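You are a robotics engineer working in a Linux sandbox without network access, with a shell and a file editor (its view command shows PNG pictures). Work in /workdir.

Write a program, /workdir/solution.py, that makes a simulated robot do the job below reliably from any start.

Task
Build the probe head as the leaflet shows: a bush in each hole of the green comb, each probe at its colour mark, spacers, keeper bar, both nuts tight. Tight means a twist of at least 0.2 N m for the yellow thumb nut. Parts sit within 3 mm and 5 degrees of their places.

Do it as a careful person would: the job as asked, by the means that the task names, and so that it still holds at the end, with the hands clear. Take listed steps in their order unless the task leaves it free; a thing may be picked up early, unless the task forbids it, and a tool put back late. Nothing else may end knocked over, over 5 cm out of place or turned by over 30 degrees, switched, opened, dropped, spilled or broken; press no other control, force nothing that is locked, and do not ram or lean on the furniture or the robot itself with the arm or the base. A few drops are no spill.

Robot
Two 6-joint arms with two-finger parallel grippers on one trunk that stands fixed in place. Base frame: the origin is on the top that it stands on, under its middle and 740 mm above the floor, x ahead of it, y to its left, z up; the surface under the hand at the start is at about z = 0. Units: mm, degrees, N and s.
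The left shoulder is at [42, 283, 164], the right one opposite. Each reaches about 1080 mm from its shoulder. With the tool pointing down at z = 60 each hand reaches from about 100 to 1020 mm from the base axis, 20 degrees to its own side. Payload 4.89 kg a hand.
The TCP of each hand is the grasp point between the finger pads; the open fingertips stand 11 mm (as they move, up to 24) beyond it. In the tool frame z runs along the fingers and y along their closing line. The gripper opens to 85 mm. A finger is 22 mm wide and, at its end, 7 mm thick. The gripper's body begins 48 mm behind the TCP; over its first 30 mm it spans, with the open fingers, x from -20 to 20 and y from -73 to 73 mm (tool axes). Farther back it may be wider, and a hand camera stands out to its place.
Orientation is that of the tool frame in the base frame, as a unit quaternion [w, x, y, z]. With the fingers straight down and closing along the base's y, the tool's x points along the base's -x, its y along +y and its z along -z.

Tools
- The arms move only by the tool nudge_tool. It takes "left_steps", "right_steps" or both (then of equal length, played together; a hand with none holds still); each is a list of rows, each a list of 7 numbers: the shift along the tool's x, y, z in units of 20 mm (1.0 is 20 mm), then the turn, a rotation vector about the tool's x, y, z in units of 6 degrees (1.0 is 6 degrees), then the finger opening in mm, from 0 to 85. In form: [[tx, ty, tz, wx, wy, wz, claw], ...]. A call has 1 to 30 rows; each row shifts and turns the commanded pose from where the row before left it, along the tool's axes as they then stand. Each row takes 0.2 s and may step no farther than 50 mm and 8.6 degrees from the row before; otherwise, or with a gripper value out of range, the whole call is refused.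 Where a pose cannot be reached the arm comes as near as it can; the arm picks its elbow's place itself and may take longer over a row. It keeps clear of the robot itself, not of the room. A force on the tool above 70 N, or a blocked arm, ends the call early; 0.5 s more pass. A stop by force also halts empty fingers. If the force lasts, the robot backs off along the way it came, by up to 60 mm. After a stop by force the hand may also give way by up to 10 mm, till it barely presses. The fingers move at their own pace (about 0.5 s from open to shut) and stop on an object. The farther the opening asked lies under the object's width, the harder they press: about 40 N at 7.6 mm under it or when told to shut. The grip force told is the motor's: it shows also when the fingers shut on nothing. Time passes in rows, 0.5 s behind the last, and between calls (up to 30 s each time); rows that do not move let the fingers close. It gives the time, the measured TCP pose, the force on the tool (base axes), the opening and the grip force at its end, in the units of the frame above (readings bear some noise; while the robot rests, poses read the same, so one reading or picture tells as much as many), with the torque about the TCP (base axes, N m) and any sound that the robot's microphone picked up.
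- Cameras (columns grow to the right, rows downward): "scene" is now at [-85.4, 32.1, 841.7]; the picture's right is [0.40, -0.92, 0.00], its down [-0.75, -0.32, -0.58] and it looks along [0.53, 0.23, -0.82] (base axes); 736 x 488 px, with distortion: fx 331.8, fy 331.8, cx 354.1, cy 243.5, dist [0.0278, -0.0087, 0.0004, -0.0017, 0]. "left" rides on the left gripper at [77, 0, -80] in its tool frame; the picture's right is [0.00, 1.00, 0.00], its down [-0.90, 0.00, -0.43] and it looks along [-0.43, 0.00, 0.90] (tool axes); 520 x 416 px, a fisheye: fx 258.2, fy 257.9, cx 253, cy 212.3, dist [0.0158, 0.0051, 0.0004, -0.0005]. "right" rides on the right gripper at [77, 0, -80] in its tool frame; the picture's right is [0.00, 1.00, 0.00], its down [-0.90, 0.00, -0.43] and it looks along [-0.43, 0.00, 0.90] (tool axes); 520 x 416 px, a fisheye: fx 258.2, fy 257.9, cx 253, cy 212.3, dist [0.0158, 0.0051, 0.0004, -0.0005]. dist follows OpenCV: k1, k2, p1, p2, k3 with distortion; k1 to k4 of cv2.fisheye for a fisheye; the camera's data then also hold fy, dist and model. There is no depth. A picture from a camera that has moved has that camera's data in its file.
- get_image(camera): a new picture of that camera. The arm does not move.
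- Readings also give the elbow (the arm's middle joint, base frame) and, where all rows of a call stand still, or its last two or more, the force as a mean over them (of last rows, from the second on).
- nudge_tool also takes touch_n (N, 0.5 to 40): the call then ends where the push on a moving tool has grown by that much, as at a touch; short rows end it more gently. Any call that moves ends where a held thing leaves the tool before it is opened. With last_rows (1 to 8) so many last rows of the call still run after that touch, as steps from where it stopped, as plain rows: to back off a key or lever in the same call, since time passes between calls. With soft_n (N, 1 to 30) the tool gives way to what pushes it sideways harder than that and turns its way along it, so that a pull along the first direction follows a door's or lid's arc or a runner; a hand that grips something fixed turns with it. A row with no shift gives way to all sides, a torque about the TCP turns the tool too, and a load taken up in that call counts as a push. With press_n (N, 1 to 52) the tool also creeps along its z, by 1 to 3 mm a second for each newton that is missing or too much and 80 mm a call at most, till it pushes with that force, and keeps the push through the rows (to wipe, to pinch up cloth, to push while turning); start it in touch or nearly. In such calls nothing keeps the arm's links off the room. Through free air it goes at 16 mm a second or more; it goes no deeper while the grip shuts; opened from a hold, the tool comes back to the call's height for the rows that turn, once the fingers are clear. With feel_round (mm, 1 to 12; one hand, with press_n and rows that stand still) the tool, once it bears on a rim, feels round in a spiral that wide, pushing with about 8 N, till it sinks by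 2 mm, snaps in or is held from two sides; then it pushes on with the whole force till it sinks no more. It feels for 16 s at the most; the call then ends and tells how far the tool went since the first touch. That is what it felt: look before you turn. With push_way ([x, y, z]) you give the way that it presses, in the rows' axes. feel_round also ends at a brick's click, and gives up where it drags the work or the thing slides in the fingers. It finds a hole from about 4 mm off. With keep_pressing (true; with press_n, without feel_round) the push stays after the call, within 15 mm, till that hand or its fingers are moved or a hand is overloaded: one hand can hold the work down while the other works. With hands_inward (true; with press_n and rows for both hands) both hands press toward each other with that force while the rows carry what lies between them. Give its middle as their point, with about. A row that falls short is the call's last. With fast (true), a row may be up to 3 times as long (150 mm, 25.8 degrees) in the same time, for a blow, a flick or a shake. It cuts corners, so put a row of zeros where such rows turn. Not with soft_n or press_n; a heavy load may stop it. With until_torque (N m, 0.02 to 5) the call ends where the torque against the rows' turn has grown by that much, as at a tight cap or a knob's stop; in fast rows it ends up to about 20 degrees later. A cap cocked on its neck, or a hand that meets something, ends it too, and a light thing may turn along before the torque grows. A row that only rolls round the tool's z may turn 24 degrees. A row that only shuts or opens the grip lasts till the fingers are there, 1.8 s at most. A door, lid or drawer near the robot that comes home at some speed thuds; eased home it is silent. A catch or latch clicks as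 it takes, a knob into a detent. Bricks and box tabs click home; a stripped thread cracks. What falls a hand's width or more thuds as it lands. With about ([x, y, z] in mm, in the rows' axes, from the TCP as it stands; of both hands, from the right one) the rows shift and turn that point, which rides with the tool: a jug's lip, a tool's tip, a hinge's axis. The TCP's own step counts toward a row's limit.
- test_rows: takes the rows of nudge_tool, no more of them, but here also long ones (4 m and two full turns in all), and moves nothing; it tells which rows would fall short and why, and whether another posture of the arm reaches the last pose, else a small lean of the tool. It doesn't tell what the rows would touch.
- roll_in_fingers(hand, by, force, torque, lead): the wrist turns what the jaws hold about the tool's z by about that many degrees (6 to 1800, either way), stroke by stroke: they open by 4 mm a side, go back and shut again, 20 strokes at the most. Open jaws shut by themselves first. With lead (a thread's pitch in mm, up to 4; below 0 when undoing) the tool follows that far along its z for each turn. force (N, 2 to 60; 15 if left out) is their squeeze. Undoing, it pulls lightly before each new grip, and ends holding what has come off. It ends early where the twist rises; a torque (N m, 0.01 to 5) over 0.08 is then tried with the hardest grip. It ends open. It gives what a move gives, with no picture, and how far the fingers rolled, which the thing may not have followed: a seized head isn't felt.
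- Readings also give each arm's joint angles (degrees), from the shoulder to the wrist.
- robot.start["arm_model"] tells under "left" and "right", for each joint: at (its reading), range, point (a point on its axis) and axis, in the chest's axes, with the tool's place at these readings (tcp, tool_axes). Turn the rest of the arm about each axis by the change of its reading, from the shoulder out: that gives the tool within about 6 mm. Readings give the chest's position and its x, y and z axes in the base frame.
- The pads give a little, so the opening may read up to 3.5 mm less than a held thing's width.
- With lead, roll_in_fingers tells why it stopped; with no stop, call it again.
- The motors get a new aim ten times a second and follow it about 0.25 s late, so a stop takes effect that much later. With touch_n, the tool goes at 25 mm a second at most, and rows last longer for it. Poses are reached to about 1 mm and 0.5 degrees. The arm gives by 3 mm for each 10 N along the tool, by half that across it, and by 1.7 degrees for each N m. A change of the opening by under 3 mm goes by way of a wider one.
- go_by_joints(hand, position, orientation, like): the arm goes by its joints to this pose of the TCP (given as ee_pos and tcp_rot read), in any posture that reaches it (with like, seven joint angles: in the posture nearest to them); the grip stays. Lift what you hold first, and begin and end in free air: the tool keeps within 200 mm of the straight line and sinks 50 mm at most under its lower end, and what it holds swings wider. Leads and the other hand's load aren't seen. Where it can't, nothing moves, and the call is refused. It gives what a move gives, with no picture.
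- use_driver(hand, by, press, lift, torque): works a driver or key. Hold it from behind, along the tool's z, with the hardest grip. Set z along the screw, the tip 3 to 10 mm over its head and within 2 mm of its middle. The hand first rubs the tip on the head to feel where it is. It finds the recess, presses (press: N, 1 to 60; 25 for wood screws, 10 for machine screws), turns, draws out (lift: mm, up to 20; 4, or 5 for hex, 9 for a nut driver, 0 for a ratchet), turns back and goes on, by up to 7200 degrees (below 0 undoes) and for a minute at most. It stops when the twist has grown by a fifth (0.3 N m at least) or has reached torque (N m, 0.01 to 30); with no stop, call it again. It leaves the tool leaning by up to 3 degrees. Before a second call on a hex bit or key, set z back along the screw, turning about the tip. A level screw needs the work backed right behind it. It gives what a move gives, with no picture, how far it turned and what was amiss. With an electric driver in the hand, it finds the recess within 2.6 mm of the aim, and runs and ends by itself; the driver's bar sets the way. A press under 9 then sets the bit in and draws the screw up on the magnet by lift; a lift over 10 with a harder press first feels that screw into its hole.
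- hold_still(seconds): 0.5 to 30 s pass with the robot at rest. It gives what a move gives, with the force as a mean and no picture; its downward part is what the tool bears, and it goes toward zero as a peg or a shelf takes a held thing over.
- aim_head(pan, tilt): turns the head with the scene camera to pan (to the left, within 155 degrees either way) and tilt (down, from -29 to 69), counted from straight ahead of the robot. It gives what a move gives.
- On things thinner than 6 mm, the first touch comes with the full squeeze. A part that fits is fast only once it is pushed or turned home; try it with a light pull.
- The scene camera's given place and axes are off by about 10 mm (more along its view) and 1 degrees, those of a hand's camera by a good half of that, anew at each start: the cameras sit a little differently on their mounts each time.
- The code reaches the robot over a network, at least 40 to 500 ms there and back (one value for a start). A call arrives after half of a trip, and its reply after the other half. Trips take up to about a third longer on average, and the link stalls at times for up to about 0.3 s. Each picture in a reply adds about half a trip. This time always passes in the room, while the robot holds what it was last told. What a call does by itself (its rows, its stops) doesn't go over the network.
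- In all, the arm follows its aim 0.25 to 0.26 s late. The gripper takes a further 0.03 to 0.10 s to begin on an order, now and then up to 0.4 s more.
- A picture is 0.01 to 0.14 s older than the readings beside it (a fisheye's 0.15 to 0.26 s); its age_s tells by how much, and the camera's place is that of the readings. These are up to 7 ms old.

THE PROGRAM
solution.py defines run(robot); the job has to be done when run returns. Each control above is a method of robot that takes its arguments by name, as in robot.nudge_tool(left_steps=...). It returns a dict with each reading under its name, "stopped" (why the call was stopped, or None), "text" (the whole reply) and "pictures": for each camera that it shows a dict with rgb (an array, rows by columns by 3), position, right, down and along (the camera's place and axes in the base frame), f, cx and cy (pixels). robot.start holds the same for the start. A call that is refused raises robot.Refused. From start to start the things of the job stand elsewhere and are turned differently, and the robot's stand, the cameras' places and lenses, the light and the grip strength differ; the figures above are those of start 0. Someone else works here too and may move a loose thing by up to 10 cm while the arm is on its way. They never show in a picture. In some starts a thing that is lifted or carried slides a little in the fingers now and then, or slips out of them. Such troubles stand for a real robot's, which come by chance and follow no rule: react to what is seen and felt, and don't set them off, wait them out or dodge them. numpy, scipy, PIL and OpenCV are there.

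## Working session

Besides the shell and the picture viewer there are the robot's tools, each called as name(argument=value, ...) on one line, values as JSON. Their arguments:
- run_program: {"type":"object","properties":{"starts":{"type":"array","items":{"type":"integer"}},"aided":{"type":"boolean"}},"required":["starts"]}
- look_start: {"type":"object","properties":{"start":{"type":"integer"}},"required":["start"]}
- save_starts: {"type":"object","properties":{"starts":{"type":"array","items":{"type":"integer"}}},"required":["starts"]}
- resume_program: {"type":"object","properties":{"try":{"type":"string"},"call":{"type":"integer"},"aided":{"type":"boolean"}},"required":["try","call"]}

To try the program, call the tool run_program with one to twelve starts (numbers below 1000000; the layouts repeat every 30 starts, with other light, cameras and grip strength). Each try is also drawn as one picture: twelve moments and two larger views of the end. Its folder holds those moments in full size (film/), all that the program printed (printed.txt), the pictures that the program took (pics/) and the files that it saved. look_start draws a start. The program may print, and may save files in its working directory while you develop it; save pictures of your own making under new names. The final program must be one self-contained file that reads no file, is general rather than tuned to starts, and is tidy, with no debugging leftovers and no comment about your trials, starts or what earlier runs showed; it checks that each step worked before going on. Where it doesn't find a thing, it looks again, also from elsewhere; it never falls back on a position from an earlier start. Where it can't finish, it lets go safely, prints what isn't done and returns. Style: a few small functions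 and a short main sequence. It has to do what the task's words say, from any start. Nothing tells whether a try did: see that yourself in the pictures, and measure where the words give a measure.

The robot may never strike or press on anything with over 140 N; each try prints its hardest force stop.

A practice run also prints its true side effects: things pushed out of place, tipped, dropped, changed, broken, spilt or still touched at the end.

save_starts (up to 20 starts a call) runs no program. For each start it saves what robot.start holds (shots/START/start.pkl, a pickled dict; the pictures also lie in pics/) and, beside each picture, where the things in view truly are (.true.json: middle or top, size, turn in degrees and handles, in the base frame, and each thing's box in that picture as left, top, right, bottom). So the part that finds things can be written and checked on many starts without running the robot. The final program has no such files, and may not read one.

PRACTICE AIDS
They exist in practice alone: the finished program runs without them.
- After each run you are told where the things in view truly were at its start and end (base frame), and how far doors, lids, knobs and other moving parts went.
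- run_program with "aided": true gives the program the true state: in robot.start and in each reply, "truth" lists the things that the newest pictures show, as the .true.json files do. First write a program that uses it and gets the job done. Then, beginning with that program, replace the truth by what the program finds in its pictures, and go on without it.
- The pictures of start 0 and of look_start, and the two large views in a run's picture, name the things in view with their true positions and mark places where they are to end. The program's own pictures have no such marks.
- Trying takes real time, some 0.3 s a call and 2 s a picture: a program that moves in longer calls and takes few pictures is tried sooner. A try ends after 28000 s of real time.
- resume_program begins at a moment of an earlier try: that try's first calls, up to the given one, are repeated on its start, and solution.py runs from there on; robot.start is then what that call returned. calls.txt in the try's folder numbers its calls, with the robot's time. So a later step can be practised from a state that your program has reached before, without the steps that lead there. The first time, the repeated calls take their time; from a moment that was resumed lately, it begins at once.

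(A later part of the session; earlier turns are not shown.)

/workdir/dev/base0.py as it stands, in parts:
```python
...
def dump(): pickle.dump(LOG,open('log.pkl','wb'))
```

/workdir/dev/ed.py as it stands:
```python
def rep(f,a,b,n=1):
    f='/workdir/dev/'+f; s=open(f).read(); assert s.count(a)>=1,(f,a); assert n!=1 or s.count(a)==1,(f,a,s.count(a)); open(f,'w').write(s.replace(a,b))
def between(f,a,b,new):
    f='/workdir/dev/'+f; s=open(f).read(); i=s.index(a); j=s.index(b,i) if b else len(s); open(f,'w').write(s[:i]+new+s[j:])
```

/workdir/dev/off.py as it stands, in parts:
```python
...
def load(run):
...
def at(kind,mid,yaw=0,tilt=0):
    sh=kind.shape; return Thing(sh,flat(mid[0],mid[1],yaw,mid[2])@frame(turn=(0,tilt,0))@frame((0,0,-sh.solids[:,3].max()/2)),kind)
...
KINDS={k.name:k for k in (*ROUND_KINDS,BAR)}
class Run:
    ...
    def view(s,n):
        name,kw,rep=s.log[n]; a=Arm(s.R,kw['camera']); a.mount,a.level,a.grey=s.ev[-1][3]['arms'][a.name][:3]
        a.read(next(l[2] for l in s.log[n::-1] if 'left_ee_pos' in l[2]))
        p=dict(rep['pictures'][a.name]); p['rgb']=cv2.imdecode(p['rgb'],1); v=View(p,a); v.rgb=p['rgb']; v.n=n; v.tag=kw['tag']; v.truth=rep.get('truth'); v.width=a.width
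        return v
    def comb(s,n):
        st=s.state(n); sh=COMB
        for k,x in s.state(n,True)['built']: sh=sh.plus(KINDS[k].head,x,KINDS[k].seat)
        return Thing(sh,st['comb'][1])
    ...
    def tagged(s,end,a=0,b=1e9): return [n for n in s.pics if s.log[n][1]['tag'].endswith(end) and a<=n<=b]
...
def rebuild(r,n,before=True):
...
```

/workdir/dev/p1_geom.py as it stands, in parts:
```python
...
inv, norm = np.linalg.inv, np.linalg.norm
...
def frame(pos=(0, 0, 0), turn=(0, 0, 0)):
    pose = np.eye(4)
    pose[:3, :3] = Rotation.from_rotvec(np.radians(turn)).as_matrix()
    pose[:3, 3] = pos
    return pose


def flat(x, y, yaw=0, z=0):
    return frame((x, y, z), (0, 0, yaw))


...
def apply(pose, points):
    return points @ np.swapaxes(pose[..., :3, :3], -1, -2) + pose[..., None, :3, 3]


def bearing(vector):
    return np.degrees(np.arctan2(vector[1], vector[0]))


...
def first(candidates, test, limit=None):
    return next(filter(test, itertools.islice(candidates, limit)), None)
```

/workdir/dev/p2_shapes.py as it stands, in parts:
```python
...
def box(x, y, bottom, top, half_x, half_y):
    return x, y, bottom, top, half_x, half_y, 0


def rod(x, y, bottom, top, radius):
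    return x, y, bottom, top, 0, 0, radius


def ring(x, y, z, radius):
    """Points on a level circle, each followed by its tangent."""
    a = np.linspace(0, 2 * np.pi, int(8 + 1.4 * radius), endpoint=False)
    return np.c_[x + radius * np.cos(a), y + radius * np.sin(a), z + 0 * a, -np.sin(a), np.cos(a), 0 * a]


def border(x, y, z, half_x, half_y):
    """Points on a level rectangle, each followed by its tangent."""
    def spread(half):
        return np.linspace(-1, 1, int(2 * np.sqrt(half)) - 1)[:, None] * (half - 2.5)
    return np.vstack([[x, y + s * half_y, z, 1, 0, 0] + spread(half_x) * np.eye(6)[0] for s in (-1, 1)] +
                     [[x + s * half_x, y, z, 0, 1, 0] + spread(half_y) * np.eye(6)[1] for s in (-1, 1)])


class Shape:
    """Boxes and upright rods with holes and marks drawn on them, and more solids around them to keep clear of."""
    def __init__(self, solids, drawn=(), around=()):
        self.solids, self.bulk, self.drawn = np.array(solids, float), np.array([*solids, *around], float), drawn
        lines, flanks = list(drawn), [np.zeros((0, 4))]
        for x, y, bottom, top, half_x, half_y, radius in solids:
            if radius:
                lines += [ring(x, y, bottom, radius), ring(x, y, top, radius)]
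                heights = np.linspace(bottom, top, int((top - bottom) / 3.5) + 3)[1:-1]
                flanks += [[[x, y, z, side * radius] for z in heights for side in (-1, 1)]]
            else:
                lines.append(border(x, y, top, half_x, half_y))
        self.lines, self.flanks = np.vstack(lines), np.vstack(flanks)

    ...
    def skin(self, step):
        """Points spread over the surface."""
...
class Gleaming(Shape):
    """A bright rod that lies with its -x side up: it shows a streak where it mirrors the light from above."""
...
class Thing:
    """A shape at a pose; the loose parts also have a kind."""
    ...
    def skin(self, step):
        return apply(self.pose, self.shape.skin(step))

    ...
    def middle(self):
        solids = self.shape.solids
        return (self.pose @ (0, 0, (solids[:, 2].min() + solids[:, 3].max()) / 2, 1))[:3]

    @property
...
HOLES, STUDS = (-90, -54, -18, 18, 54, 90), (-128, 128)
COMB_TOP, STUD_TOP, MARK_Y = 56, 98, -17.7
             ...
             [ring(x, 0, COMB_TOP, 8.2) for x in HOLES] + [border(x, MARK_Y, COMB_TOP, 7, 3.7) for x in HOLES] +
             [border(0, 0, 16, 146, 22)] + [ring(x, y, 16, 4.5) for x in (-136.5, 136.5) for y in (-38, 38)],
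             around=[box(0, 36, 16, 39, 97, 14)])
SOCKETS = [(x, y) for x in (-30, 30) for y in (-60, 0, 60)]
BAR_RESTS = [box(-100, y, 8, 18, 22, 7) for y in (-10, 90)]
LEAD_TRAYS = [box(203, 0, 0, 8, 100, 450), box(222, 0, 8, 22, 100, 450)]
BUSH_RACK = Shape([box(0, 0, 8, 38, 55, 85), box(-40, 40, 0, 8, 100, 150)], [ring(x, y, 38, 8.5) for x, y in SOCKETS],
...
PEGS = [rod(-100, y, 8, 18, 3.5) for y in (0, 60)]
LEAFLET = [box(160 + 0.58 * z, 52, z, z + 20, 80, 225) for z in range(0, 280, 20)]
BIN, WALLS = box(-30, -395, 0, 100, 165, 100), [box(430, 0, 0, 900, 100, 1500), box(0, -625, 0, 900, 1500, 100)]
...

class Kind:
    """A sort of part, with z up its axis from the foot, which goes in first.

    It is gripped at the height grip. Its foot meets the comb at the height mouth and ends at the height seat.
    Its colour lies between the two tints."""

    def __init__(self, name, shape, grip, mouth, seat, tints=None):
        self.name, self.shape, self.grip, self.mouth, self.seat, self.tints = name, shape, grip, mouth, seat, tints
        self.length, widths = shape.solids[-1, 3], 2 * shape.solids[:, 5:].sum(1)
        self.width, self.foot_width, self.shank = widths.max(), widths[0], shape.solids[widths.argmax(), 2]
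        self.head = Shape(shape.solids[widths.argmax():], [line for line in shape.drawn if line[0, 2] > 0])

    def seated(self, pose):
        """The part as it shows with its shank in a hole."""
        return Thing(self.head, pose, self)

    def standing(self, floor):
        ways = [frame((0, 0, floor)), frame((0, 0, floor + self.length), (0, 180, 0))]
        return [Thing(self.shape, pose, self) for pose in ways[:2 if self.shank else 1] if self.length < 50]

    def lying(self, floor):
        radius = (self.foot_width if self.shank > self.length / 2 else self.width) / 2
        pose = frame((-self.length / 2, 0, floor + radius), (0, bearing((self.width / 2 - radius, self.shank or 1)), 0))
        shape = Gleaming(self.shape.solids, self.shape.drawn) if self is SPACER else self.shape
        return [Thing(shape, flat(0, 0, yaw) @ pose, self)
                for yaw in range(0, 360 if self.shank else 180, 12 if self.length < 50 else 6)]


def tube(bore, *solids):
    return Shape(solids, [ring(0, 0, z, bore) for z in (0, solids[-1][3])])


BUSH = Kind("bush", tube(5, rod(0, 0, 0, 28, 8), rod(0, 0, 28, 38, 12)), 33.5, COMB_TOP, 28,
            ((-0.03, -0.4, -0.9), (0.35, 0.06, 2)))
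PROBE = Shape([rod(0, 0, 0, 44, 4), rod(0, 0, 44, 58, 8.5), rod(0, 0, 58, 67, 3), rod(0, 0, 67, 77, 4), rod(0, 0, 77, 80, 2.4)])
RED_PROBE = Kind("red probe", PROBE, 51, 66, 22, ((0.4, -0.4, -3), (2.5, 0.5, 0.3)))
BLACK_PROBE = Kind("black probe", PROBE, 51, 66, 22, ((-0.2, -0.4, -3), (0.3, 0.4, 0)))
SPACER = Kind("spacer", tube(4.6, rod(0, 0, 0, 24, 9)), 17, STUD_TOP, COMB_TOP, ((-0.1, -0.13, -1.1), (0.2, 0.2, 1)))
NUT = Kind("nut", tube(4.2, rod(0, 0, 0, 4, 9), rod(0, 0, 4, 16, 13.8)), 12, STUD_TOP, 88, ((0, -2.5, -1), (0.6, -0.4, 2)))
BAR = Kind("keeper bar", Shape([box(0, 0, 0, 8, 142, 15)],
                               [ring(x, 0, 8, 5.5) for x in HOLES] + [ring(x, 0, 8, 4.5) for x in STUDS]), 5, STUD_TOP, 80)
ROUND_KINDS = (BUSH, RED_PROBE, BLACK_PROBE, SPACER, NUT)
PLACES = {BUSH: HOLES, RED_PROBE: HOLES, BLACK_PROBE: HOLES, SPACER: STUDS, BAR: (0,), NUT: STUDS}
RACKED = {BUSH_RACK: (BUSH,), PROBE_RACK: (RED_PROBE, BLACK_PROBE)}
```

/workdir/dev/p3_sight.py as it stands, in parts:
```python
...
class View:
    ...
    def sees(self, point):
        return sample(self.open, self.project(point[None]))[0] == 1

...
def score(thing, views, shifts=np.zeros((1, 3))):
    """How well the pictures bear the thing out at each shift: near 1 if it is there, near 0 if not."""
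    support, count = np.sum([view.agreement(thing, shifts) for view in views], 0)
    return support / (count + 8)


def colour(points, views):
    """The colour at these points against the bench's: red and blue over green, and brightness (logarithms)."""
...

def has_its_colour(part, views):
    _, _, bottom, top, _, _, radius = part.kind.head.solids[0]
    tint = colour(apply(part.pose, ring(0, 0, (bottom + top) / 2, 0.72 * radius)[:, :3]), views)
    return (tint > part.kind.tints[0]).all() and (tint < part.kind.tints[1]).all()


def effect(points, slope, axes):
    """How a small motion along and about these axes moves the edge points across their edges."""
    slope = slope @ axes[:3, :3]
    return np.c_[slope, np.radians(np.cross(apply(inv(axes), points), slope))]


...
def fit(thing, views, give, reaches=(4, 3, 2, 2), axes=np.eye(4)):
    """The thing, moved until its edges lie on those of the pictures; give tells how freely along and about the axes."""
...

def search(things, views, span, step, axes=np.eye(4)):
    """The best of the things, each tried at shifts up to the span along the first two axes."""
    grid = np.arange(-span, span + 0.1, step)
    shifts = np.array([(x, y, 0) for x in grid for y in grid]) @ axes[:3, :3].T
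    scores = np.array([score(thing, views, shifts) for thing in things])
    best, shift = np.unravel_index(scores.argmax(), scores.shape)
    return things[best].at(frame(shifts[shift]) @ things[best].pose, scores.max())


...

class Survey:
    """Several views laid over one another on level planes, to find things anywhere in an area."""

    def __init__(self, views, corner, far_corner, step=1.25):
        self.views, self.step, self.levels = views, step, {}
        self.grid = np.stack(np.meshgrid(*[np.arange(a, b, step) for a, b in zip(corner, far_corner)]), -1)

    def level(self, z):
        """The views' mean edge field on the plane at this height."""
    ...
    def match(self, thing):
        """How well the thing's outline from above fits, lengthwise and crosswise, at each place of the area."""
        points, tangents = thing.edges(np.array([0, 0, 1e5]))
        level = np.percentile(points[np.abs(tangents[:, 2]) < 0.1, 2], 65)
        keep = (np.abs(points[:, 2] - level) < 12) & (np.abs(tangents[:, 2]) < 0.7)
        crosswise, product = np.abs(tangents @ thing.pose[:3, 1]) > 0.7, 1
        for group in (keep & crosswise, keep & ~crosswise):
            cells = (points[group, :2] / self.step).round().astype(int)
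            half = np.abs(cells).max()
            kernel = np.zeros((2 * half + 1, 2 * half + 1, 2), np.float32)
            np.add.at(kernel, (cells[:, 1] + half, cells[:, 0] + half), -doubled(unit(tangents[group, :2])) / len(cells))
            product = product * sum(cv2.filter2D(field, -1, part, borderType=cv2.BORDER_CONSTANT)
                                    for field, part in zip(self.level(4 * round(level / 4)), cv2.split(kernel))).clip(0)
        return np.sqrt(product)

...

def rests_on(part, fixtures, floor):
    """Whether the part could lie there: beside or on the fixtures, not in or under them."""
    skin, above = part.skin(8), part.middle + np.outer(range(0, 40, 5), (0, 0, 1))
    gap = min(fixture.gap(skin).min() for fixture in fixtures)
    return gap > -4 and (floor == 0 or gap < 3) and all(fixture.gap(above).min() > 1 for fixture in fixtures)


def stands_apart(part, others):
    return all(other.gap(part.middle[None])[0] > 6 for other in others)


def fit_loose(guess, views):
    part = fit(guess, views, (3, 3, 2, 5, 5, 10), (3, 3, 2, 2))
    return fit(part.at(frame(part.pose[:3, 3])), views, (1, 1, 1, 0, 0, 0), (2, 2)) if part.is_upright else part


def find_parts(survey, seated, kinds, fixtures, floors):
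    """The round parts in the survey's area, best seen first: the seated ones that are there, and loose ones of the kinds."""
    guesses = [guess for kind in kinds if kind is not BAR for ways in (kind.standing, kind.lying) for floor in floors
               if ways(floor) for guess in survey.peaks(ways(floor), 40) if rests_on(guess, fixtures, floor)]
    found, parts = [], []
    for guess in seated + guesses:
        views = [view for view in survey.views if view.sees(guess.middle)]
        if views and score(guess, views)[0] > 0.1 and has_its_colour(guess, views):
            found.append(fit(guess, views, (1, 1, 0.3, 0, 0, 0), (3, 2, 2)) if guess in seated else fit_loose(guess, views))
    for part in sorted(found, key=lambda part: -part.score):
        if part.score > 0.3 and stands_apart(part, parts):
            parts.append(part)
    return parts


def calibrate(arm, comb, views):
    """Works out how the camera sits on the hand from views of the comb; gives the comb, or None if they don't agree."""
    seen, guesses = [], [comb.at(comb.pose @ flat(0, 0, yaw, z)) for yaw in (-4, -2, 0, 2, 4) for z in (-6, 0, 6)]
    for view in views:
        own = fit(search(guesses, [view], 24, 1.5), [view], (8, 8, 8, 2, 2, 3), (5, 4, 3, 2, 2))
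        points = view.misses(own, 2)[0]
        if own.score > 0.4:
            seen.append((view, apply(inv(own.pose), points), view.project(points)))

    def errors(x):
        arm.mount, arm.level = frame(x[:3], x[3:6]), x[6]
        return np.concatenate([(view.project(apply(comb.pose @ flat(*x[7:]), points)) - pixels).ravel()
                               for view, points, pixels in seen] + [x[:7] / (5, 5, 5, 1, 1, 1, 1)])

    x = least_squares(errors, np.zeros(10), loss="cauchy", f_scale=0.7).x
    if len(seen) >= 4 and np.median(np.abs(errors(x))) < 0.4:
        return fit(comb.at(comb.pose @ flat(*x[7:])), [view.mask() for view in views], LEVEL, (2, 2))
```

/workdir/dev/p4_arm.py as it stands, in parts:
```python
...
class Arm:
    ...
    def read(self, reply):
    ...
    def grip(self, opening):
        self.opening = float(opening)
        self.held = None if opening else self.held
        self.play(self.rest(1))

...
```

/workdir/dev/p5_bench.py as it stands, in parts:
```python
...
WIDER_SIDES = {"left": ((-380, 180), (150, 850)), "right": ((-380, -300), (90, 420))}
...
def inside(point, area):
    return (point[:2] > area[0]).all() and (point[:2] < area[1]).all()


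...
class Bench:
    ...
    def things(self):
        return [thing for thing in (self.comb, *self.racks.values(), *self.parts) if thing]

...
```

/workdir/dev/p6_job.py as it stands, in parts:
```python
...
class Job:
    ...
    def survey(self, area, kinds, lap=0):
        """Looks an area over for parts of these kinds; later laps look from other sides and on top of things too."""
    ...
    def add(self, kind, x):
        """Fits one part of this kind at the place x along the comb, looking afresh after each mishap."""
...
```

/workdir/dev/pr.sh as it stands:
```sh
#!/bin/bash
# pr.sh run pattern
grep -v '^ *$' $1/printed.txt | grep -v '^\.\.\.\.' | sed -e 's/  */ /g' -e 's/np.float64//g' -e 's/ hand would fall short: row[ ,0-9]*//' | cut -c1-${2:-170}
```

View /tmp/a.png

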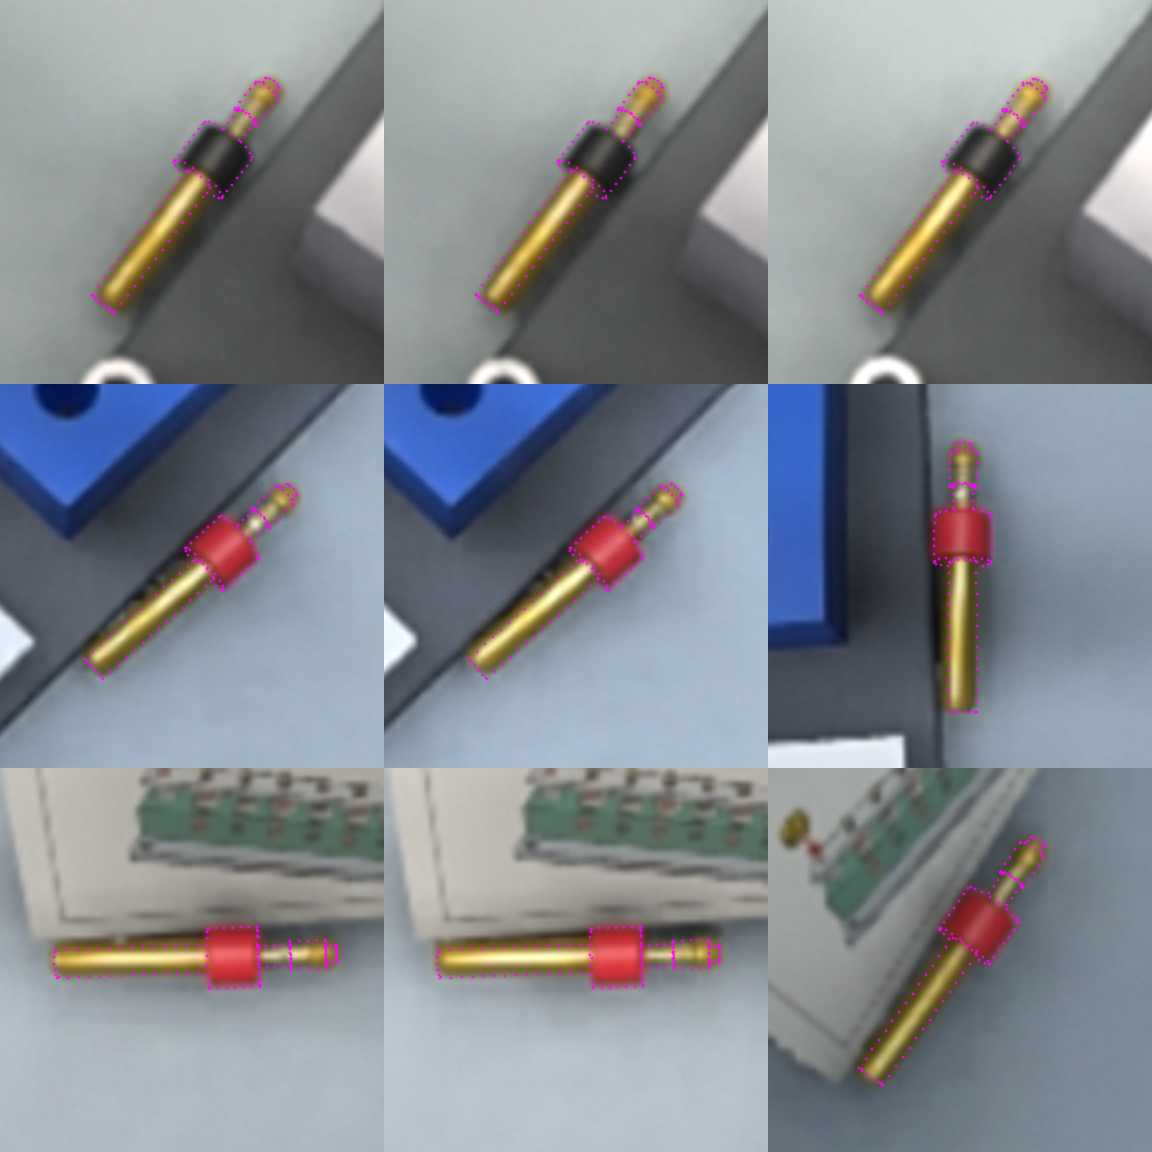

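```bash
cd /workdir; cat > /tmp/g3.py <<'E'
exec(open('/workdir/dev/off.py').read())
SOL={'bush':[(0,0,33,8.6)],'probe':[(0,0,51,6),(0,0,75,2.2)],'spacer':[(0,0,12,6.5)],'nut':[(0,0,10,10)],'keeper bar':[]}
res={}
for s in map(int,sys.argv[1:]):
    r=Run(f'011_start{s}'); steps=r.ev[-1][3]['steps']
    ins=[(a[0],next(b[0] for b in r.ev[i:] if b[1]==a[1] and b[2]=='out'),a[1],a[3]) for i,a in enumerate(r.ev) if a[2]=='in' and a[1] in('inspect',)]
    seen=set()
    for a,b,name,st in ins:
        nb=len(st['built'])
        if nb>=len(steps) or nb in seen: continue
        seen.add(nb); ns=[n for n in r.pics if a<n<=b]
        if not ns: continue
        v=r.view(ns[0]); c=r.comb(b)
        ok=any(len(e[3]['built'])>nb for e in r.ev if e[0]==b) 
        for j,(k,x) in enumerate(steps):
            kind=KINDS[k]
            if kind is BAR or not (j==nb and ok or j>nb and (kind is steps[nb][0] or k==steps[nb][0] or 'probe' in k and 'probe' in steps[nb][0])): continue
            pose=c.pose@flat(x,0,0,kind.seat)
            if not v.sees(pose[:3,3]+(0,0,kind.grip)) or norm(v.pose[:3,3]-pose[:3,3])>260: continue
            for i,(_,_,z,rad) in enumerate(SOL['probe' if 'probe' in k else k]):
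                res.setdefault((k if j==nb else k.split()[-1],i,'full' if j==nb else 'empty'),[]).append(colour(apply(pose,ring(0,0,z,rad)[:,:3]),[v]))
    # racks
    st=r.ev[-1][3]; rack=st['racks']['probe'][1]
    for n in r.tagged('pick')[:44]:
        v=r.view(n)
        if v.arm.grey is None: continue
        tr=[t for t in v.truth if 'contact' in t['name']]
        for x,y in SOCKETS:
            pose=rack@flat(x,y,0,10)
            if not v.sees(pose[:3,3]+(0,0,51)) or not v.sees(pose[:3,3]+(0,0,75)) or norm(v.pose[:3,3]-pose[:3,3])>260: continue
            t=[t for t in tr if norm(np.array(t['centre'][:2])-pose[:2,3])<8]
            for i,(_,_,z,rad) in enumerate(SOL['probe']):
                res.setdefault(('rack '+(t[0]['name'][:3] if t else 'empty'),i,''),[]).append(colour(apply(pose,ring(0,0,z,rad)[:,:3]),[v]))
pickle.dump(res,open('/tmp/c%s.pkl'%sys.argv[1],'wb'))
E
(OMP_NUM_THREADS=1 python /tmp/g3.py 0 7 10 1 5 &  OMP_NUM_THREADS=1 python /tmp/g3.py 16 12 15 19; wait); python - <<'E'
import pickle,numpy as np
np.set_printoptions(precision=2,suppress=True,linewidth=200)
a=pickle.load(open('/tmp/c0.pkl','rb')); b=pickle.load(open('/tmp/c16.pkl','rb'))
for k in sorted(set(a)|set(b)):
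    v=np.array(a.get(k,[])+b.get(k,[])); print(k,len(v),'min',v.min(0),'5%',np.percentile(v,5,0),'95%',np.percentile(v,95,0),'max',v.max(0))
E
```

```text
('black probe', 0, 'full') 10 min [-0.01 -0.06 -1.36] 5% [-0.01 -0.05 -1.35] 95% [ 0.04  0.   -1.06] max [ 0.04  0.01 -1.01]
('black probe', 1, 'full') 10 min [ 0.17 -0.75 -0.64] 5% [ 0.17 -0.75 -0.63] 95% [ 0.23 -0.68 -0.38] max [ 0.23 -0.68 -0.37]
('bush', 0, 'empty') 105 min [-0.73 -0.3  -0.32] 5% [-0.72 -0.29 -0.24] 95% [-0.36 -0.17  0.08] max [-0.3  -0.14  0.13]
('bush', 0, 'full') 50 min [ 0.08 -0.13 -0.22] 5% [ 0.08 -0.13 -0.2 ] 95% [ 0.12 -0.1   0.29] max [ 0.12 -0.09  0.38]
('nut', 0, 'full') 6 min [ 0.19 -1.13 -0.23] 5% [ 0.19 -1.13 -0.21] 95% [ 0.21 -0.99  0.01] max [ 0.21 -0.98  0.01]
('probe', 0, 'empty') 57 min [-0.02 -0.51 -0.15] 5% [ 0.   -0.21 -0.11] 95% [ 0.1  -0.1   0.37] max [ 0.16 -0.09  0.4 ]
('probe', 1, 'empty') 57 min [-0.81 -0.27 -1.14] 5% [-0.49 -0.21 -1.07] 95% [ 0.84 -0.01  0.38] max [1.04 0.02 0.47]
('rack bla', 0, '') 82 min [ 0.02 -0.02 -1.47] 5% [ 0.05 -0.   -1.37] 95% [ 0.08  0.05 -0.95] max [ 0.08  0.07 -0.92]
('rack bla', 1, '') 82 min [ 0.04 -0.79 -1.29] 5% [ 0.24 -0.78 -0.55] 95% [ 0.27 -0.7  -0.18] max [ 0.28  0.   -0.08]
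('rack empty', 0, '') 118 min [ 0.05 -0.06 -1.36] 5% [ 0.06 -0.05 -0.  ] 95% [0.09 0.03 0.43] max [0.09 0.03 0.5 ]
('rack empty', 1, '') 118 min [-0.42 -0.2  -1.35] 5% [-0.01 -0.06 -0.61] 95% [0.09 0.04 0.43] max [0.13 0.08 0.48]
('rack red', 0, '') 65 min [ 0.78  0.   -1.53] 5% [ 0.79  0.   -1.44] 95% [ 1.02  0.05 -0.94] max [ 1.05  0.07 -0.9 ]
('rack red', 1, '') 65 min [ 0.01 -0.78 -1.32] 5% [ 0.22 -0.76 -0.65] 95% [ 0.26 -0.68 -0.26] max [ 0.29  0.   -0.21]
('red probe', 0, 'full') 13 min [ 0.75 -0.04 -1.37] 5% [ 0.77 -0.03 -1.33] 95% [ 0.97  0.01 -0.96] max [ 1.    0.02 -0.87]
('red probe', 1, 'full') 13 min [ 0.17 -0.76 -0.66] 5% [ 0.18 -0.75 -0.65] 95% [ 0.23 -0.7  -0.35] max [ 0.23 -0.7  -0.35]
('spacer', 0, 'full') 5 min [-0.06 -0.   -0.7 ] 5% [-0.06 -0.   -0.69] 95% [-0.01  0.01 -0.38] max [-0.01  0.01 -0.38]
```

```bash
cd /workdir; cp -r dev /tmp/dev_011; cat dev/ed.py; cat > /tmp/m1.py <<'E'
exec(open('/workdir/dev/ed.py').read())
f='/workdir/dev/p2_shapes.py'
rep(f,'''                lines += [ring(x, y, bottom, radius), ring(x, y, top, radius)]
''','''                lines += [ring(x, y, z, radius) for z in (bottom, top) if radius > 5]
''')
rep(f,'''        solids = self.shape.solids
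        return (self.pose @ (0, 0, (solids[:, 2].min() + solids[:, 3].max()) / 2, 1))[:3]
''','''        """The middle of its widest piece."""
        solids = self.shape.solids
        return (self.pose @ (0, 0, solids[solids[:, 5:].sum(1).argmax(), 2:4].mean(), 1))[:3]
''')
rep(f,'''             [border(0, 0, 16, 146, 22)] + [ring(x, y, 16, 4.5) for x in (-136.5, 136.5) for y in (-38, 38)],
''','''             [border(0, 0, 16, 146, 22)] + [ring(x, y, 16, 4.5) for x in (-136.5, 136.5) for y in (-38, 38)] +
             [ring(x, 0, z, 4) for x in STUDS for z in (COMB_TOP, STUD_TOP)],
''')
rep(f,"LEAD_TRAYS = [box(203, 0, 0, 8, 100, 450), box(222, 0, 8, 22, 100, 450)]","LEAD_TRAYS = [box(203, 0, 0, 5, 100, 450), box(224, 0, 5, 9, 100, 450)]")
rep(f,"LEAFLET = [box(160 + 0.58 * z,","LEAFLET = [box(171 + 0.58 * z,")
between(f,'class Kind:','PLACES =','''class Kind:
    """A sort of part, with z up its axis from the foot, which goes in first.

    It is gripped at the height grip. Its foot meets the comb at the height mouth and ends at the height seat.
    For some of its solids, paint gives two tints between which their colour lies."""

    def __init__(self, name, shape, grip, mouth, seat, paint):
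        self.name, self.shape, self.grip, self.mouth, self.seat, self.paint = name, shape, grip, mouth, seat, paint
        self.length, widths = shape.solids[-1, 3], 2 * shape.solids[:, 5:].sum(1)
        self.width, self.foot_width, self.shank = widths.max(), widths[0], shape.solids[widths.argmax(), 2]
        self.head = Shape(shape.solids[widths.argmax():], [line for line in shape.drawn if line[0, 2] > 0])

    def seated(self, pose):
        """The part as it shows with its shank in a hole."""
        return Thing(self.head, pose, self)

    def standing(self, floor):
        ways = [frame((0, 0, floor)), frame((0, 0, floor + self.length), (0, 180, 0))]
        return [Thing(self.shape, pose, self) for pose in ways[:2 if self.shank else 1] if self.length < 50]

    def lying(self, floor):
        radius = (self.foot_width if self.shank > self.length / 2 else self.width) / 2
        pose = frame((-self.length / 2, 0, floor + radius), (0, bearing((self.width / 2 - radius, self.shank or 1)), 0))
        shape = Gleaming(self.shape.solids, self.shape.drawn) if self is SPACER else self.shape
        return [Thing(shape, flat(0, 0, yaw) @ pose, self)
                for yaw in range(0, 360 if self.shank else 180, 12 if self.length < 50 else 6)]


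def tube(bore, *solids):
    return Shape(solids, [ring(0, 0, z, bore) for z in (0, solids[-1][3])])


CREAM, STEEL = ((-0.03, -0.4, -0.9), (0.35, 0.06, 2)), ((-0.12, -0.13, -1.1), (0.2, 0.2, 1))
RED, BLACK = ((0.4, -0.4, -3), (2.5, 0.5, 0.3)), ((-0.2, -0.3, -3), (0.3, 0.4, -0.45))
YELLOW, BRASS = ((0, -2.5, -1), (0.6, -0.4, 2)), ((0, -1.5, -1.2), (0.5, -0.25, 1))
BUSH = Kind("bush", tube(5, rod(0, 0, 0, 28, 8), rod(0, 0, 28, 38, 12)), 33.5, COMB_TOP, 28, {1: CREAM})
PROBE = Shape([rod(0, 0, 0, 44, 4), rod(0, 0, 44, 58, 8.1), rod(0, 0, 58, 71, 3.2), rod(0, 0, 71, 79, 4)], [ring(0, 0, 0, 4)])
RED_PROBE = Kind("red probe", PROBE, 51, 66, 22, {1: RED, 3: BRASS})
BLACK_PROBE = Kind("black probe", PROBE, 51, 66, 22, {1: BLACK, 3: BRASS})
SPACER = Kind("spacer", tube(4.6, rod(0, 0, 0, 24, 9)), 17, STUD_TOP, COMB_TOP, {0: STEEL})
NUT = Kind("nut", tube(4.2, rod(0, 0, 0, 4, 9), rod(0, 0, 4, 16, 13.8)), 12, STUD_TOP, 88, {1: YELLOW})
BAR = Kind("keeper bar", Shape([box(0, 0, 0, 8, 142, 15)], [ring(x, 0, 8, 5.5) for x in HOLES] +
                               [ring(x, 0, 8, 4.5) for x in STUDS]), 5, STUD_TOP, 80, {})
''')
E
python /tmp/m1.py; grep -n "ROUND_KINDS" dev/*.py | cut -c1-120; sed -n 196,216p dev/p2_shapes.py | cut -c1-100
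```

```text
def rep(f,a,b,n=1):
    f='/workdir/dev/'+f; s=open(f).read(); assert s.count(a)>=1,(f,a); assert n!=1 or s.count(a)==1,(f,a,s.count(a)); open(f,'w').write(s.replace(a,b))
def between(f,a,b,new):
    f='/workdir/dev/'+f; s=open(f).read(); i=s.index(a); j=s.index(b,i) if b else len(s); open(f,'w').write(s[:i]+new+s[j:])
dev/off.py:61:KINDS={k.name:k for k in (*ROUND_KINDS,BAR)}
dev/p2_shapes.py:212:ROUND_KINDS = (BUSH, RED_PROBE, BLACK_PROBE, SPACER, NUT)
                for yaw in range(0, 360 if self.shank else 180, 12 if self.length < 50 else 6)]


def tube(bore, *solids):
    return Shape(solids, [ring(0, 0, z, bore) for z in (0, solids[-1][3])])


BUSH = Kind("bush", tube(5, rod(0, 0, 0, 28, 8), rod(0, 0, 28, 38, 12)), 33.5, COMB_TOP, 28,
            ((-0.03, -0.4, -0.9), (0.35, 0.06, 2)))
PROBE = Shape([rod(0, 0, 0, 44, 4), rod(0, 0, 44, 58, 8.5), rod(0, 0, 58, 67, 3), rod(0, 0, 67, 77, 
RED_PROBE = Kind("red probe", PROBE, 51, 66, 22, ((0.4, -0.4, -3), (2.5, 0.5, 0.3)))
BLACK_PROBE = Kind("black probe", PROBE, 51, 66, 22, ((-0.2, -0.4, -3), (0.3, 0.4, 0)))
SPACER = Kind("spacer", tube(4.6, rod(0, 0, 0, 24, 9)), 17, STUD_TOP, COMB_TOP, ((-0.1, -0.13, -1.1)
NUT = Kind("nut", tube(4.2, rod(0, 0, 0, 4, 9), rod(0, 0, 4, 16, 13.8)), 12, STUD_TOP, 88, ((0, -2.5
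BAR = Kind("keeper bar", Shape([box(0, 0, 0, 8, 142, 15)],
                               [ring(x, 0, 8, 5.5) for x in HOLES] + [ring(x, 0, 8, 4.5) for x in ST
ROUND_KINDS = (BUSH, RED_PROBE, BLACK_PROBE, SPACER, NUT)
PLACES = {BUSH: HOLES, RED_PROBE: HOLES, BLACK_PROBE: HOLES, SPACER: STUDS, BAR: (0,), NUT: STUDS}
RACKED = {BUSH_RACK: (BUSH,), PROBE_RACK: (RED_PROBE, BLACK_PROBE)}Traceback (most recent call last):
  File "/tmp/m1.py", line 3, in <module>
    rep(f,'''                lines += [ring(x, y, bottom, radius), ring(x, y, top, radius)]
    ~~~^^^^^^^^^^^^^^^^^^^^^^^^^^^^^^^^^^^^^^^^^^^^^^^^^^^^^^^^^^^^^^^^^^^^^^^^^^^^^^^^^^^^
    ''','''                lines += [ring(x, y, z, radius) for z in (bottom, top) if radius > 5]
    ^^^^^^^^^^^^^^^^^^^^^^^^^^^^^^^^^^^^^^^^^^^^^^^^^^^^^^^^^^^^^^^^^^^^^^^^^^^^^^^^^^^^^^^^^^^^
    ''')
    ^^^^
  File "<string>", line 2, in rep
FileNotFoundError: [Errno 2] No such file or directory: '/workdir/dev//workdir/dev/p2_shapes.py'
```

```bash
cd /workdir; sed -i "s#f='/workdir/dev/p2_shapes.py'#f='p2_shapes.py'#" /tmp/m1.py; python /tmp/m1.py && sed -i 's/for k in (\*ROUND_KINDS,BAR)/for k in PLACES/' dev/off.py; cat > /tmp/m2.py <<'E'
exec(open('/workdir/dev/ed.py').read())
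f='p3_sight.py'
between(f,'def has_its_colour','def effect','''def has_its_colours(part, views):
    for index, (low, high) in part.kind.paint.items():
        _, _, bottom, top, _, _, radius = part.kind.shape.solids[index]
        tint = colour(apply(part.pose, ring(0, 0, (bottom + top) / 2, 0.7 * radius)[:, :3]), views)
        if (tint < low).any() or (tint > high).any():
            return False
    return True


''')
between(f,'def search(','class Survey','''def square(span, step=1):
    """Level shifts on a grid."""
    grid = np.arange(-span, span + 0.1, step)
    return np.array([(x, y, 0) for x in grid for y in grid])


def search(things, views, shifts):
    """The best of the things, each tried at all the shifts."""
    scores = np.array([score(thing, views, shifts) for thing in things])
    best, shift = np.unravel_index(scores.argmax(), scores.shape)
    return things[best].at(frame(shifts[shift]) @ things[best].pose, scores.max())


def follow(thing, views, give, shifts, turns=((0, 0, 0),), axes=np.eye(4)):
    """The thing fitted where it was, or, if that is clearly better, shifted and turned about the axes."""
    pivot = frame(thing.middle - axes[:3, 3]) @ axes
    turned = [thing.at(pivot @ frame(turn=turn) @ inv(pivot) @ thing.pose) for turn in turns]
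    near, far = (fit(guess, views, give, (3, 2, 2), axes) for guess in (thing, search(turned, views, shifts)))
    return far if far.score > near.score + 0.05 else near


''')
rep(f,'''        crosswise, product = np.abs(tangents @ thing.pose[:3, 1]) > 0.7, 1
        for group in (keep & crosswise, keep & ~crosswise):
''','''        crosswise, product = np.abs(tangents @ thing.pose[:3, 1]) > 0.7, 1
        for group in (keep & crosswise, keep & ~crosswise):
''')
rep(f,'''                                    for field, part in zip(self.level(4 * round(level / 4)), cv2.split(kernel))).clip(0)
''','''                                    for field, part in zip(self.level(4 * round(level / 4)), cv2.split(kernel))).clip(0.06)
''')
between(f,'def rests_on','def calibrate','''def rests_on(part, fixtures, floor):
    """Whether the part could lie there: beside or on the fixtures, not in or under them."""
    gap, above = min(fixture.gap(part.skin(8)).min() for fixture in fixtures), np.outer(range(0, 25, 5), (0, 0, 1))
    return gap > -6 and (floor == 0 or gap < 3) and all(fixture.gap(part.middle + above).min() > 1 for fixture in fixtures)


def stands_apart(part, others):
    return all(min(other.gap(part.middle[None])[0], part.gap(other.middle[None])[0]) > 3 for other in others)


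def fit_loose(part, views, shifts=square(1)):
    """A loose part fitted to the views, in those ways in which it can have shifted and turned where it rests."""
    axis = part.pose[:3, 2]
    if part.kind is BAR:
        return follow(part, views, (3, 3, 2, 2, 2, 3), shifts, [(0, 0, yaw) for yaw in (-2, 0, 2)])
    if abs(axis[2]) > 0.9:
        return follow(part, views, (3, 3, 0.3, 0, 0, 0), shifts)
    turns = [(0, tilt, yaw) for tilt in (-12, 0, 12) for yaw in range(-10, 11, 5)]
    return follow(part, views, (3, 3, 0.2, 0, 2, 8), shifts, turns, flat(0, 0, bearing(axis)))


def find_parts(survey, seated, kinds, fixtures, floors):
    """The round parts in the survey's area, best seen first: the seated ones that are there, and loose ones of the kinds."""
    def views_of(guess):
        return [view for view in survey.views if view.sees(guess.middle)]

    def is_likely(guess):
        views = views_of(guess)
        return views and has_its_colours(guess, views) and score(guess, views)[0] > 0.12

    guesses, parts = list(filter(is_likely, seated)), []
    for kind, floor in itertools.product(set(kinds) - {BAR}, floors):
        for ways in filter(None, (kind.standing(floor), kind.lying(floor))):
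            peaks = (guess for guess in survey.peaks(ways, 300) if rests_on(guess, fixtures, floor))
            guesses += itertools.islice(filter(is_likely, peaks), 12)
    for part in sorted((fit_loose(guess, views_of(guess)) for guess in guesses), key=lambda part: -part.score):
        if part.score > 0.3 and stands_apart(part, parts):
            parts.append(part)
    return parts


''')
rep(f,"search(guesses, [view], 24, 1.5)","search(guesses, [view], square(24, 1.5))")
E
python /tmp/m2.py; cat > /tmp/t1.py <<'E'
exec(open('/workdir/dev/off.py').read())
def P(p): return '%s%d(%d,%d,%d t%d)'%(p.kind.name[:2],100*p.score,*p.middle,np.degrees(np.arccos(np.clip(p.pose[2,2],-1,1))))
def resurvey(r,i,kinds,floors):
    ev=[(a[0],next(b[0] for b in r.ev[j:] if b[1]=='survey' and b[2]=='out')) for j,a in enumerate(r.ev) if a[1]=='survey' and a[2]=='in'][i]
    vs=[r.view(n) for n in r.pics if ev[0]<n<=ev[1]]; job=rebuild(r,ev[1]+1); b=job.bench
    area=b.area(WIDER_SIDES[vs[0].arm.name]); t=time.time()
    seated=[kind.seated(rack.pose@flat(x,y,0,shape.solids[0,3]-kind.shank)) for shape,rack in b.racks.items() for kind in RACKED[shape] for x,y in SOCKETS]
    found=find_parts(Survey(vs,*area),seated,kinds,[t for t in b.things if t.kind in (None,BAR)],floors)
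    print(ev,vs[0].arm.name,len(vs),'%.0fs'%(time.time()-t),' '.join(P(p) for p in found if inside(p.middle,area)))
if __name__=='__main__':
  for s,kind in [a.split(',') for a in sys.argv[1:]]:
    r=Run(f'011_start{s}'); print('==',s)
    for i in (-1,-2,-3): resurvey(r,i,(KINDS[kind],),(0,8,16,38,55))
E
(OMP_NUM_THREADS=1 python /tmp/t1.py "10,black probe" "12,red probe" "15,red probe" > /tmp/o1 2>&1 &  OMP_NUM_THREADS=1 python /tmp/t1.py 5,bush 1,bush 19,bush > /tmp/o2 2>&1; wait); cat /tmp/o1 /tmp/o2
```

```text
== 10
(1681, 1715) left 11 30s 
(1637, 1679) right 14 32s bl33(356,-44,8 t84)
(1593, 1627) left 11 28s 
== 12
(1611, 1645) left 11 28s re39(372,295,9 t85)
(1567, 1609) right 14 28s bl59(427,-226,61 t0) bl56(427,-166,61 t0) bl55(427,-105,62 t0)
(1523, 1557) left 11 29s re38(372,295,8 t84)
== 15
(1718, 1752) left 11 20s 
(1663, 1716) right 13 24s bl63(428,-75,61 t0) bl61(428,44,61 t0) bl61(428,-15,61 t0) re36(481,175,8 t82)
(1619, 1653) left 11 19s 
== 5
(1465, 1512) right 14 31s re52(367,-124,61 t0) bl50(428,-124,60 t0) bl48(429,-64,61 t0) re47(367,-4,61 t0) bl47(428,-4,61 t0) re46(368,-64,61 t0) bu34(479,162,5 t180)
(1427, 1462) left 11 30s bu39(480,162,5 t180) bu34(317,164,67 t72)
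(1373, 1418) right 14 32s bl56(427,-4,61 t0) re53(368,-5,60 t0) re49(369,-65,60 t0) bl49(428,-64,61 t0) bl47(428,-124,61 t0) re45(369,-125,60 t0) bu38(478,162,5 t180)
== 1
(1184, 1226) right 14 28s bl63(377,-224,60 t0) bl59(377,-104,60 t0) re58(317,-224,60 t0) bl58(377,-164,60 t0) re58(317,-164,61 t0) re56(317,-104,60 t0)
(1148, 1181) left 11 27s bu48(435,547,12 t81) bu34(257,321,28 t86) bu32(67,336,12 t72) bu32(228,547,20 t84) bu30(242,345,28 t79)
(1088, 1130) right 14 29s re61(317,-164,61 t0) bl58(377,-104,61 t0) re58(317,-104,61 t0) bl57(377,-224,61 t0) re56(317,-224,60 t0) bl55(377,-164,61 t0)
== 19
(963, 1007) right 14 20s re66(368,-174,61 t0) bl65(428,-174,61 t0) re63(368,-55,60 t0) bl63(428,-114,61 t0) re63(367,-114,61 t0) bl59(428,-54,61 t0)
(927, 960) left 10 20s bu47(481,334,12 t95) bu36(151,137,67 t66) bu34(277,607,20 t87) bu31(287,371,28 t88) bu30(260,170,50 t85)
(867, 909) right 14 22s re65(368,-55,61 t0) re64(368,-115,61 t0) bl61(428,-55,61 t0) re60(368,-175,60 t0) bl59(428,-114,61 t0) bl56(428,-174,61 t0)
```

```bash
cd /workdir; for s in 0 7; do dev/pr.sh runs/011_start$s 210 | grep -v -e "test \[" -e look_closely -e look_at | awk '/= keeper/,0' | sed -e 's/; the commanded.*//' -e 's/the right tool went since the first touch/went/' -e 's/the left tool went since the first touch/went/'| head -34 | cut -c1-190; echo; done
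```

```text
#458 687s add =========== keeper bar 0
#461 694s pick ('left', 'keeper bar [297.4 553.7 18. ] t0 s0.89', '[297.4 553.7 42.5] yaw 90 p 0.0')
#471 711s pick ('held [ 1.1 0. 25.1] r [0. 0.3 0. ] s0.00', 29.9) 
#480 723s aim ('[294.5 166.3 126.7] yaw -9 p 0.9', '[294.4 165. -0. ] t0 s0.55') 
 #481 725s ['insert'] nudge z 120.1 [ 0.9 -0.5 0.4] stopped in row 7 (left hand): TOUCH
 #482 729s ['insert'] nudge z 114.0 [ 0.9 -1. -1.6] went: [-1.0, 1.3, -4.8] | stopped in row 5 (left hand): it sank and bears again, or is held from two sides
 #483 730s ['insert'] nudge z 113.8 [-0.5 -0.2 1.1] stopped in row 2 (left hand): TOUCH
#493 745s inspect 8.6 
#494 745s pick ('left', 'keeper bar [294.3 164.6 88.6] t0 s0.00', '[294.3 164.6 113.1] yaw -9 p 0.0')
#502 758s pick ('held [ 0.5 -0. 25.5] r [0. 0.2 0. ] s0.00', 29.9) 
#513 768s aim ('[296.6 166.7 126.2] yaw -9 p -3.6', '[294.1 164.7 -0. ] t0 s0.49') 
 #515 772s ['insert'] nudge z 104.3 [ 0.9 -0.1 0. ] stopped in row 4 (left hand): TOUCH
#518 775s inspect 0.0 
#518 775s add =========== nut -128
#522 789s pick ('right', 'nut [ 269.1 -209.4 8.7] t0 s0.78', '[ 269.1 -209.4 38.7] yaw 25 p 0.0')
#531 802s pick ('held [ 0.1 -0. 29.3] r [0. 0.1 0. ] s0.00', 26.8) 
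#542 815s aim ('[168.4 186.4 130.8] yaw -9 p 0.3', '[293.5 165.4 -0. ] t0 s0.40') 
 #543 816s ['insert'] nudge z 126.5 [-3.1 -1.7 0.4] stopped in row 4 (right hand): TOUCH
 #544 877s ['screw_down'] roll_ z 123.2 [-0.5 0.1 -0.8] fingers rolled: 970.0 | strokes: 6
 #545 947s ['screw_down'] roll_ z 119.4 [-0.5 -0.3 -0.5] fingers rolled: 1080.0 | strokes: 7
 #546 971s ['screw_down'] roll_ z 119.4 [-0.8 0.4 0.1] fingers rolled: 148.0 | strokes: 3 | stopped: the twist at the wrist rose to the torque asked for
#546 971s screw_down ('[167.3 184.4 118.8] yaw -2 p -0.7', [-128]) 
#549 974s inspect -0.6 
#549 974s add =========== nut 128
#550 974s pick ('right', 'nut [ 234. -152.4 1. ] t0 s0.75', '[ 234. -152.4 31. ] yaw 8 p 0.0')
#559 988s pick ('held [ 0.8 -0. 30.2] r [0. 0.1 0. ] s0.00', 26.0) 
#568 998s aim ('[420.7 145.6 131.5] yaw -9 p 0.4', '[293.2 165.2 -0. ] t0 s0.50') 
 #569 1000s ['insert'] nudge z 127.4 [-0.5 0.2 -0.3] stopped in row 6 (right hand): TOUCH
 #570 1060s ['screw_down'] roll_ z 124.9 [-0.4 0.1 -0.3] fingers rolled: 1000.0 | strokes: 7
 #571 1120s ['screw_down'] roll_ z 122.7 [ 0.9 0.4 -0.3] fingers rolled: 900.0 | strokes: 6
 #572 1155s ['screw_down'] roll_ z 121.6 [-0.1 0.4 -0.6] fingers rolled: 274.0 | strokes: 4 | stopped: the twist at the wrist rose to the torque asked for
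#572 1155s screw_down ('[420.6 144.7 121. ] yaw 13 p -0.4', [-128, 128]) 
#575 1158s inspect -0.3 
The probe head is built.

#449 613s add =========== keeper bar 0
#452 618s pick ('left', 'keeper bar [298.2 456.2 18. ] t0 s0.83', '[298.2 456.2 42.5] yaw 90 p 0.0')
#460 635s pick ('held [ 0.1 0. 25. ] r [ 0. -0.1 0. ] s0.00', 30.2) 
#469 646s aim ('[286.1 75.7 127.8] yaw -2 p -0.3', '[285.8 77. 0. ] t0 s0.52') 
 #471 650s ['insert'] nudge z 106.0 [ 0.7 -0.3 -2.3] stopped in row 4 (left hand): TOUCH
#474 653s inspect 1.5 
#474 653s add =========== nut -128
#478 666s pick ('right', 'nut [ 243.5 -329.1 1. ] t0 s0.79', '[ 248.5 -329.7 33.4] yaw -6 p -20.0')
#485 676s pick ('held [-6. 0. 31.9] r [ 0. -19.9 0. ] s0.00', 25.7) 
#485 676s put_down [ 170. -140. 0.]
 #491 685s ['put_down'] nudge z 32.4 [0.7 0.2 0.8] stopped in row 6 (right hand): TOUCH
#494 687s pick ('right', 'nut [ 170. -140. 0.] t0 s0.90', '[ 170. -140. 30.] yaw 44 p 0.0')
#501 697s pick ('held [ 0.2 -0. 30. ] r [0. 0.1 0. ] s0.00', 25.7) 
#508 705s aim ('[159.2 81.8 132.6] yaw -2 p 0.2', '[287.6 77. 0. ] t0 s0.56') 
 #509 707s ['insert'] nudge z 125.0 [ 0.4 -0.2 -0.3] stopped in row 7 (right hand): TOUCH
 #510 768s ['screw_down'] roll_ z 120.8 [ 0.8 -0.3 0.5] fingers rolled: 990.0 | strokes: 7
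 #511 827s ['screw_down'] roll_ z 117.5 [0.4 0.7 0. ] fingers rolled: 900.0 | strokes: 6
 #512 861s ['screw_down'] roll_ z 116.8 [0.7 0. 0.2] fingers rolled: 299.0 | strokes: 4 | stopped: the twist at the wrist rose to the torque asked for
#512 861s screw_down ('[158.2 80. 117.3] yaw 22 p -0.0', [-128]) 
#515 864s inspect -1.0 
#515 864s add =========== nut 128
#520 870s pick ('right', 'nut [ 150.3 -249.1 0.5] t5 s0.79', '[ 154.8 -245.7 32.8] yaw 27 p -20.0')
#528 882s pick ('held [-6.2 0. 31.9] r [ 0. -17.4 0. ] s0.00', 25.2) 
#528 882s put_down [ 170. -140. 0.]
 #534 890s ['put_down'] nudge z 31.3 [-0.3 0.6 0.2] stopped in row 8 (right hand): TOUCH
#537 892s pick ('right', 'nut [ 170. -140. 0.] t0 s0.90', '[ 170. -140. 30.] yaw 44 p 0.0')
#546 904s pick ('held [ 0.2 0. 29.3] r [ 0. -0.2 0. ] s0.00', 25.1) 
#553 912s aim ('[415.5 71.3 131.4] yaw -2 p -0.3', '[286.8 75.6 0. ] t0 s0.42') 
 #554 914s ['insert'] nudge z 124.1 [ 0.1 -1.1 -0.7] stopped in row 6 (right hand): TOUCH
 #555 974s ['screw_down'] roll_ z 120.6 [-0.4 0.8 0.3] fingers rolled: 1010.0 | strokes: 7
 #556 1034s ['screw_down'] roll_ z 116.6 [ 0.2 -0.9 -0.7] fingers rolled: 900.0 | strokes: 6
 #557 1068s ['screw_down'] roll_ z 115.5 [ 0.7 -0.3 0.6] fingers rolled: 273.0 | strokes: 4 | stopped: the twist at the wrist rose to the torque asked for
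#557 1068s screw_down ('[413.7 70.1 116. ] yaw 20 p 1.0', [-128, 128]) 
#560 1071s inspect 0.4 
```

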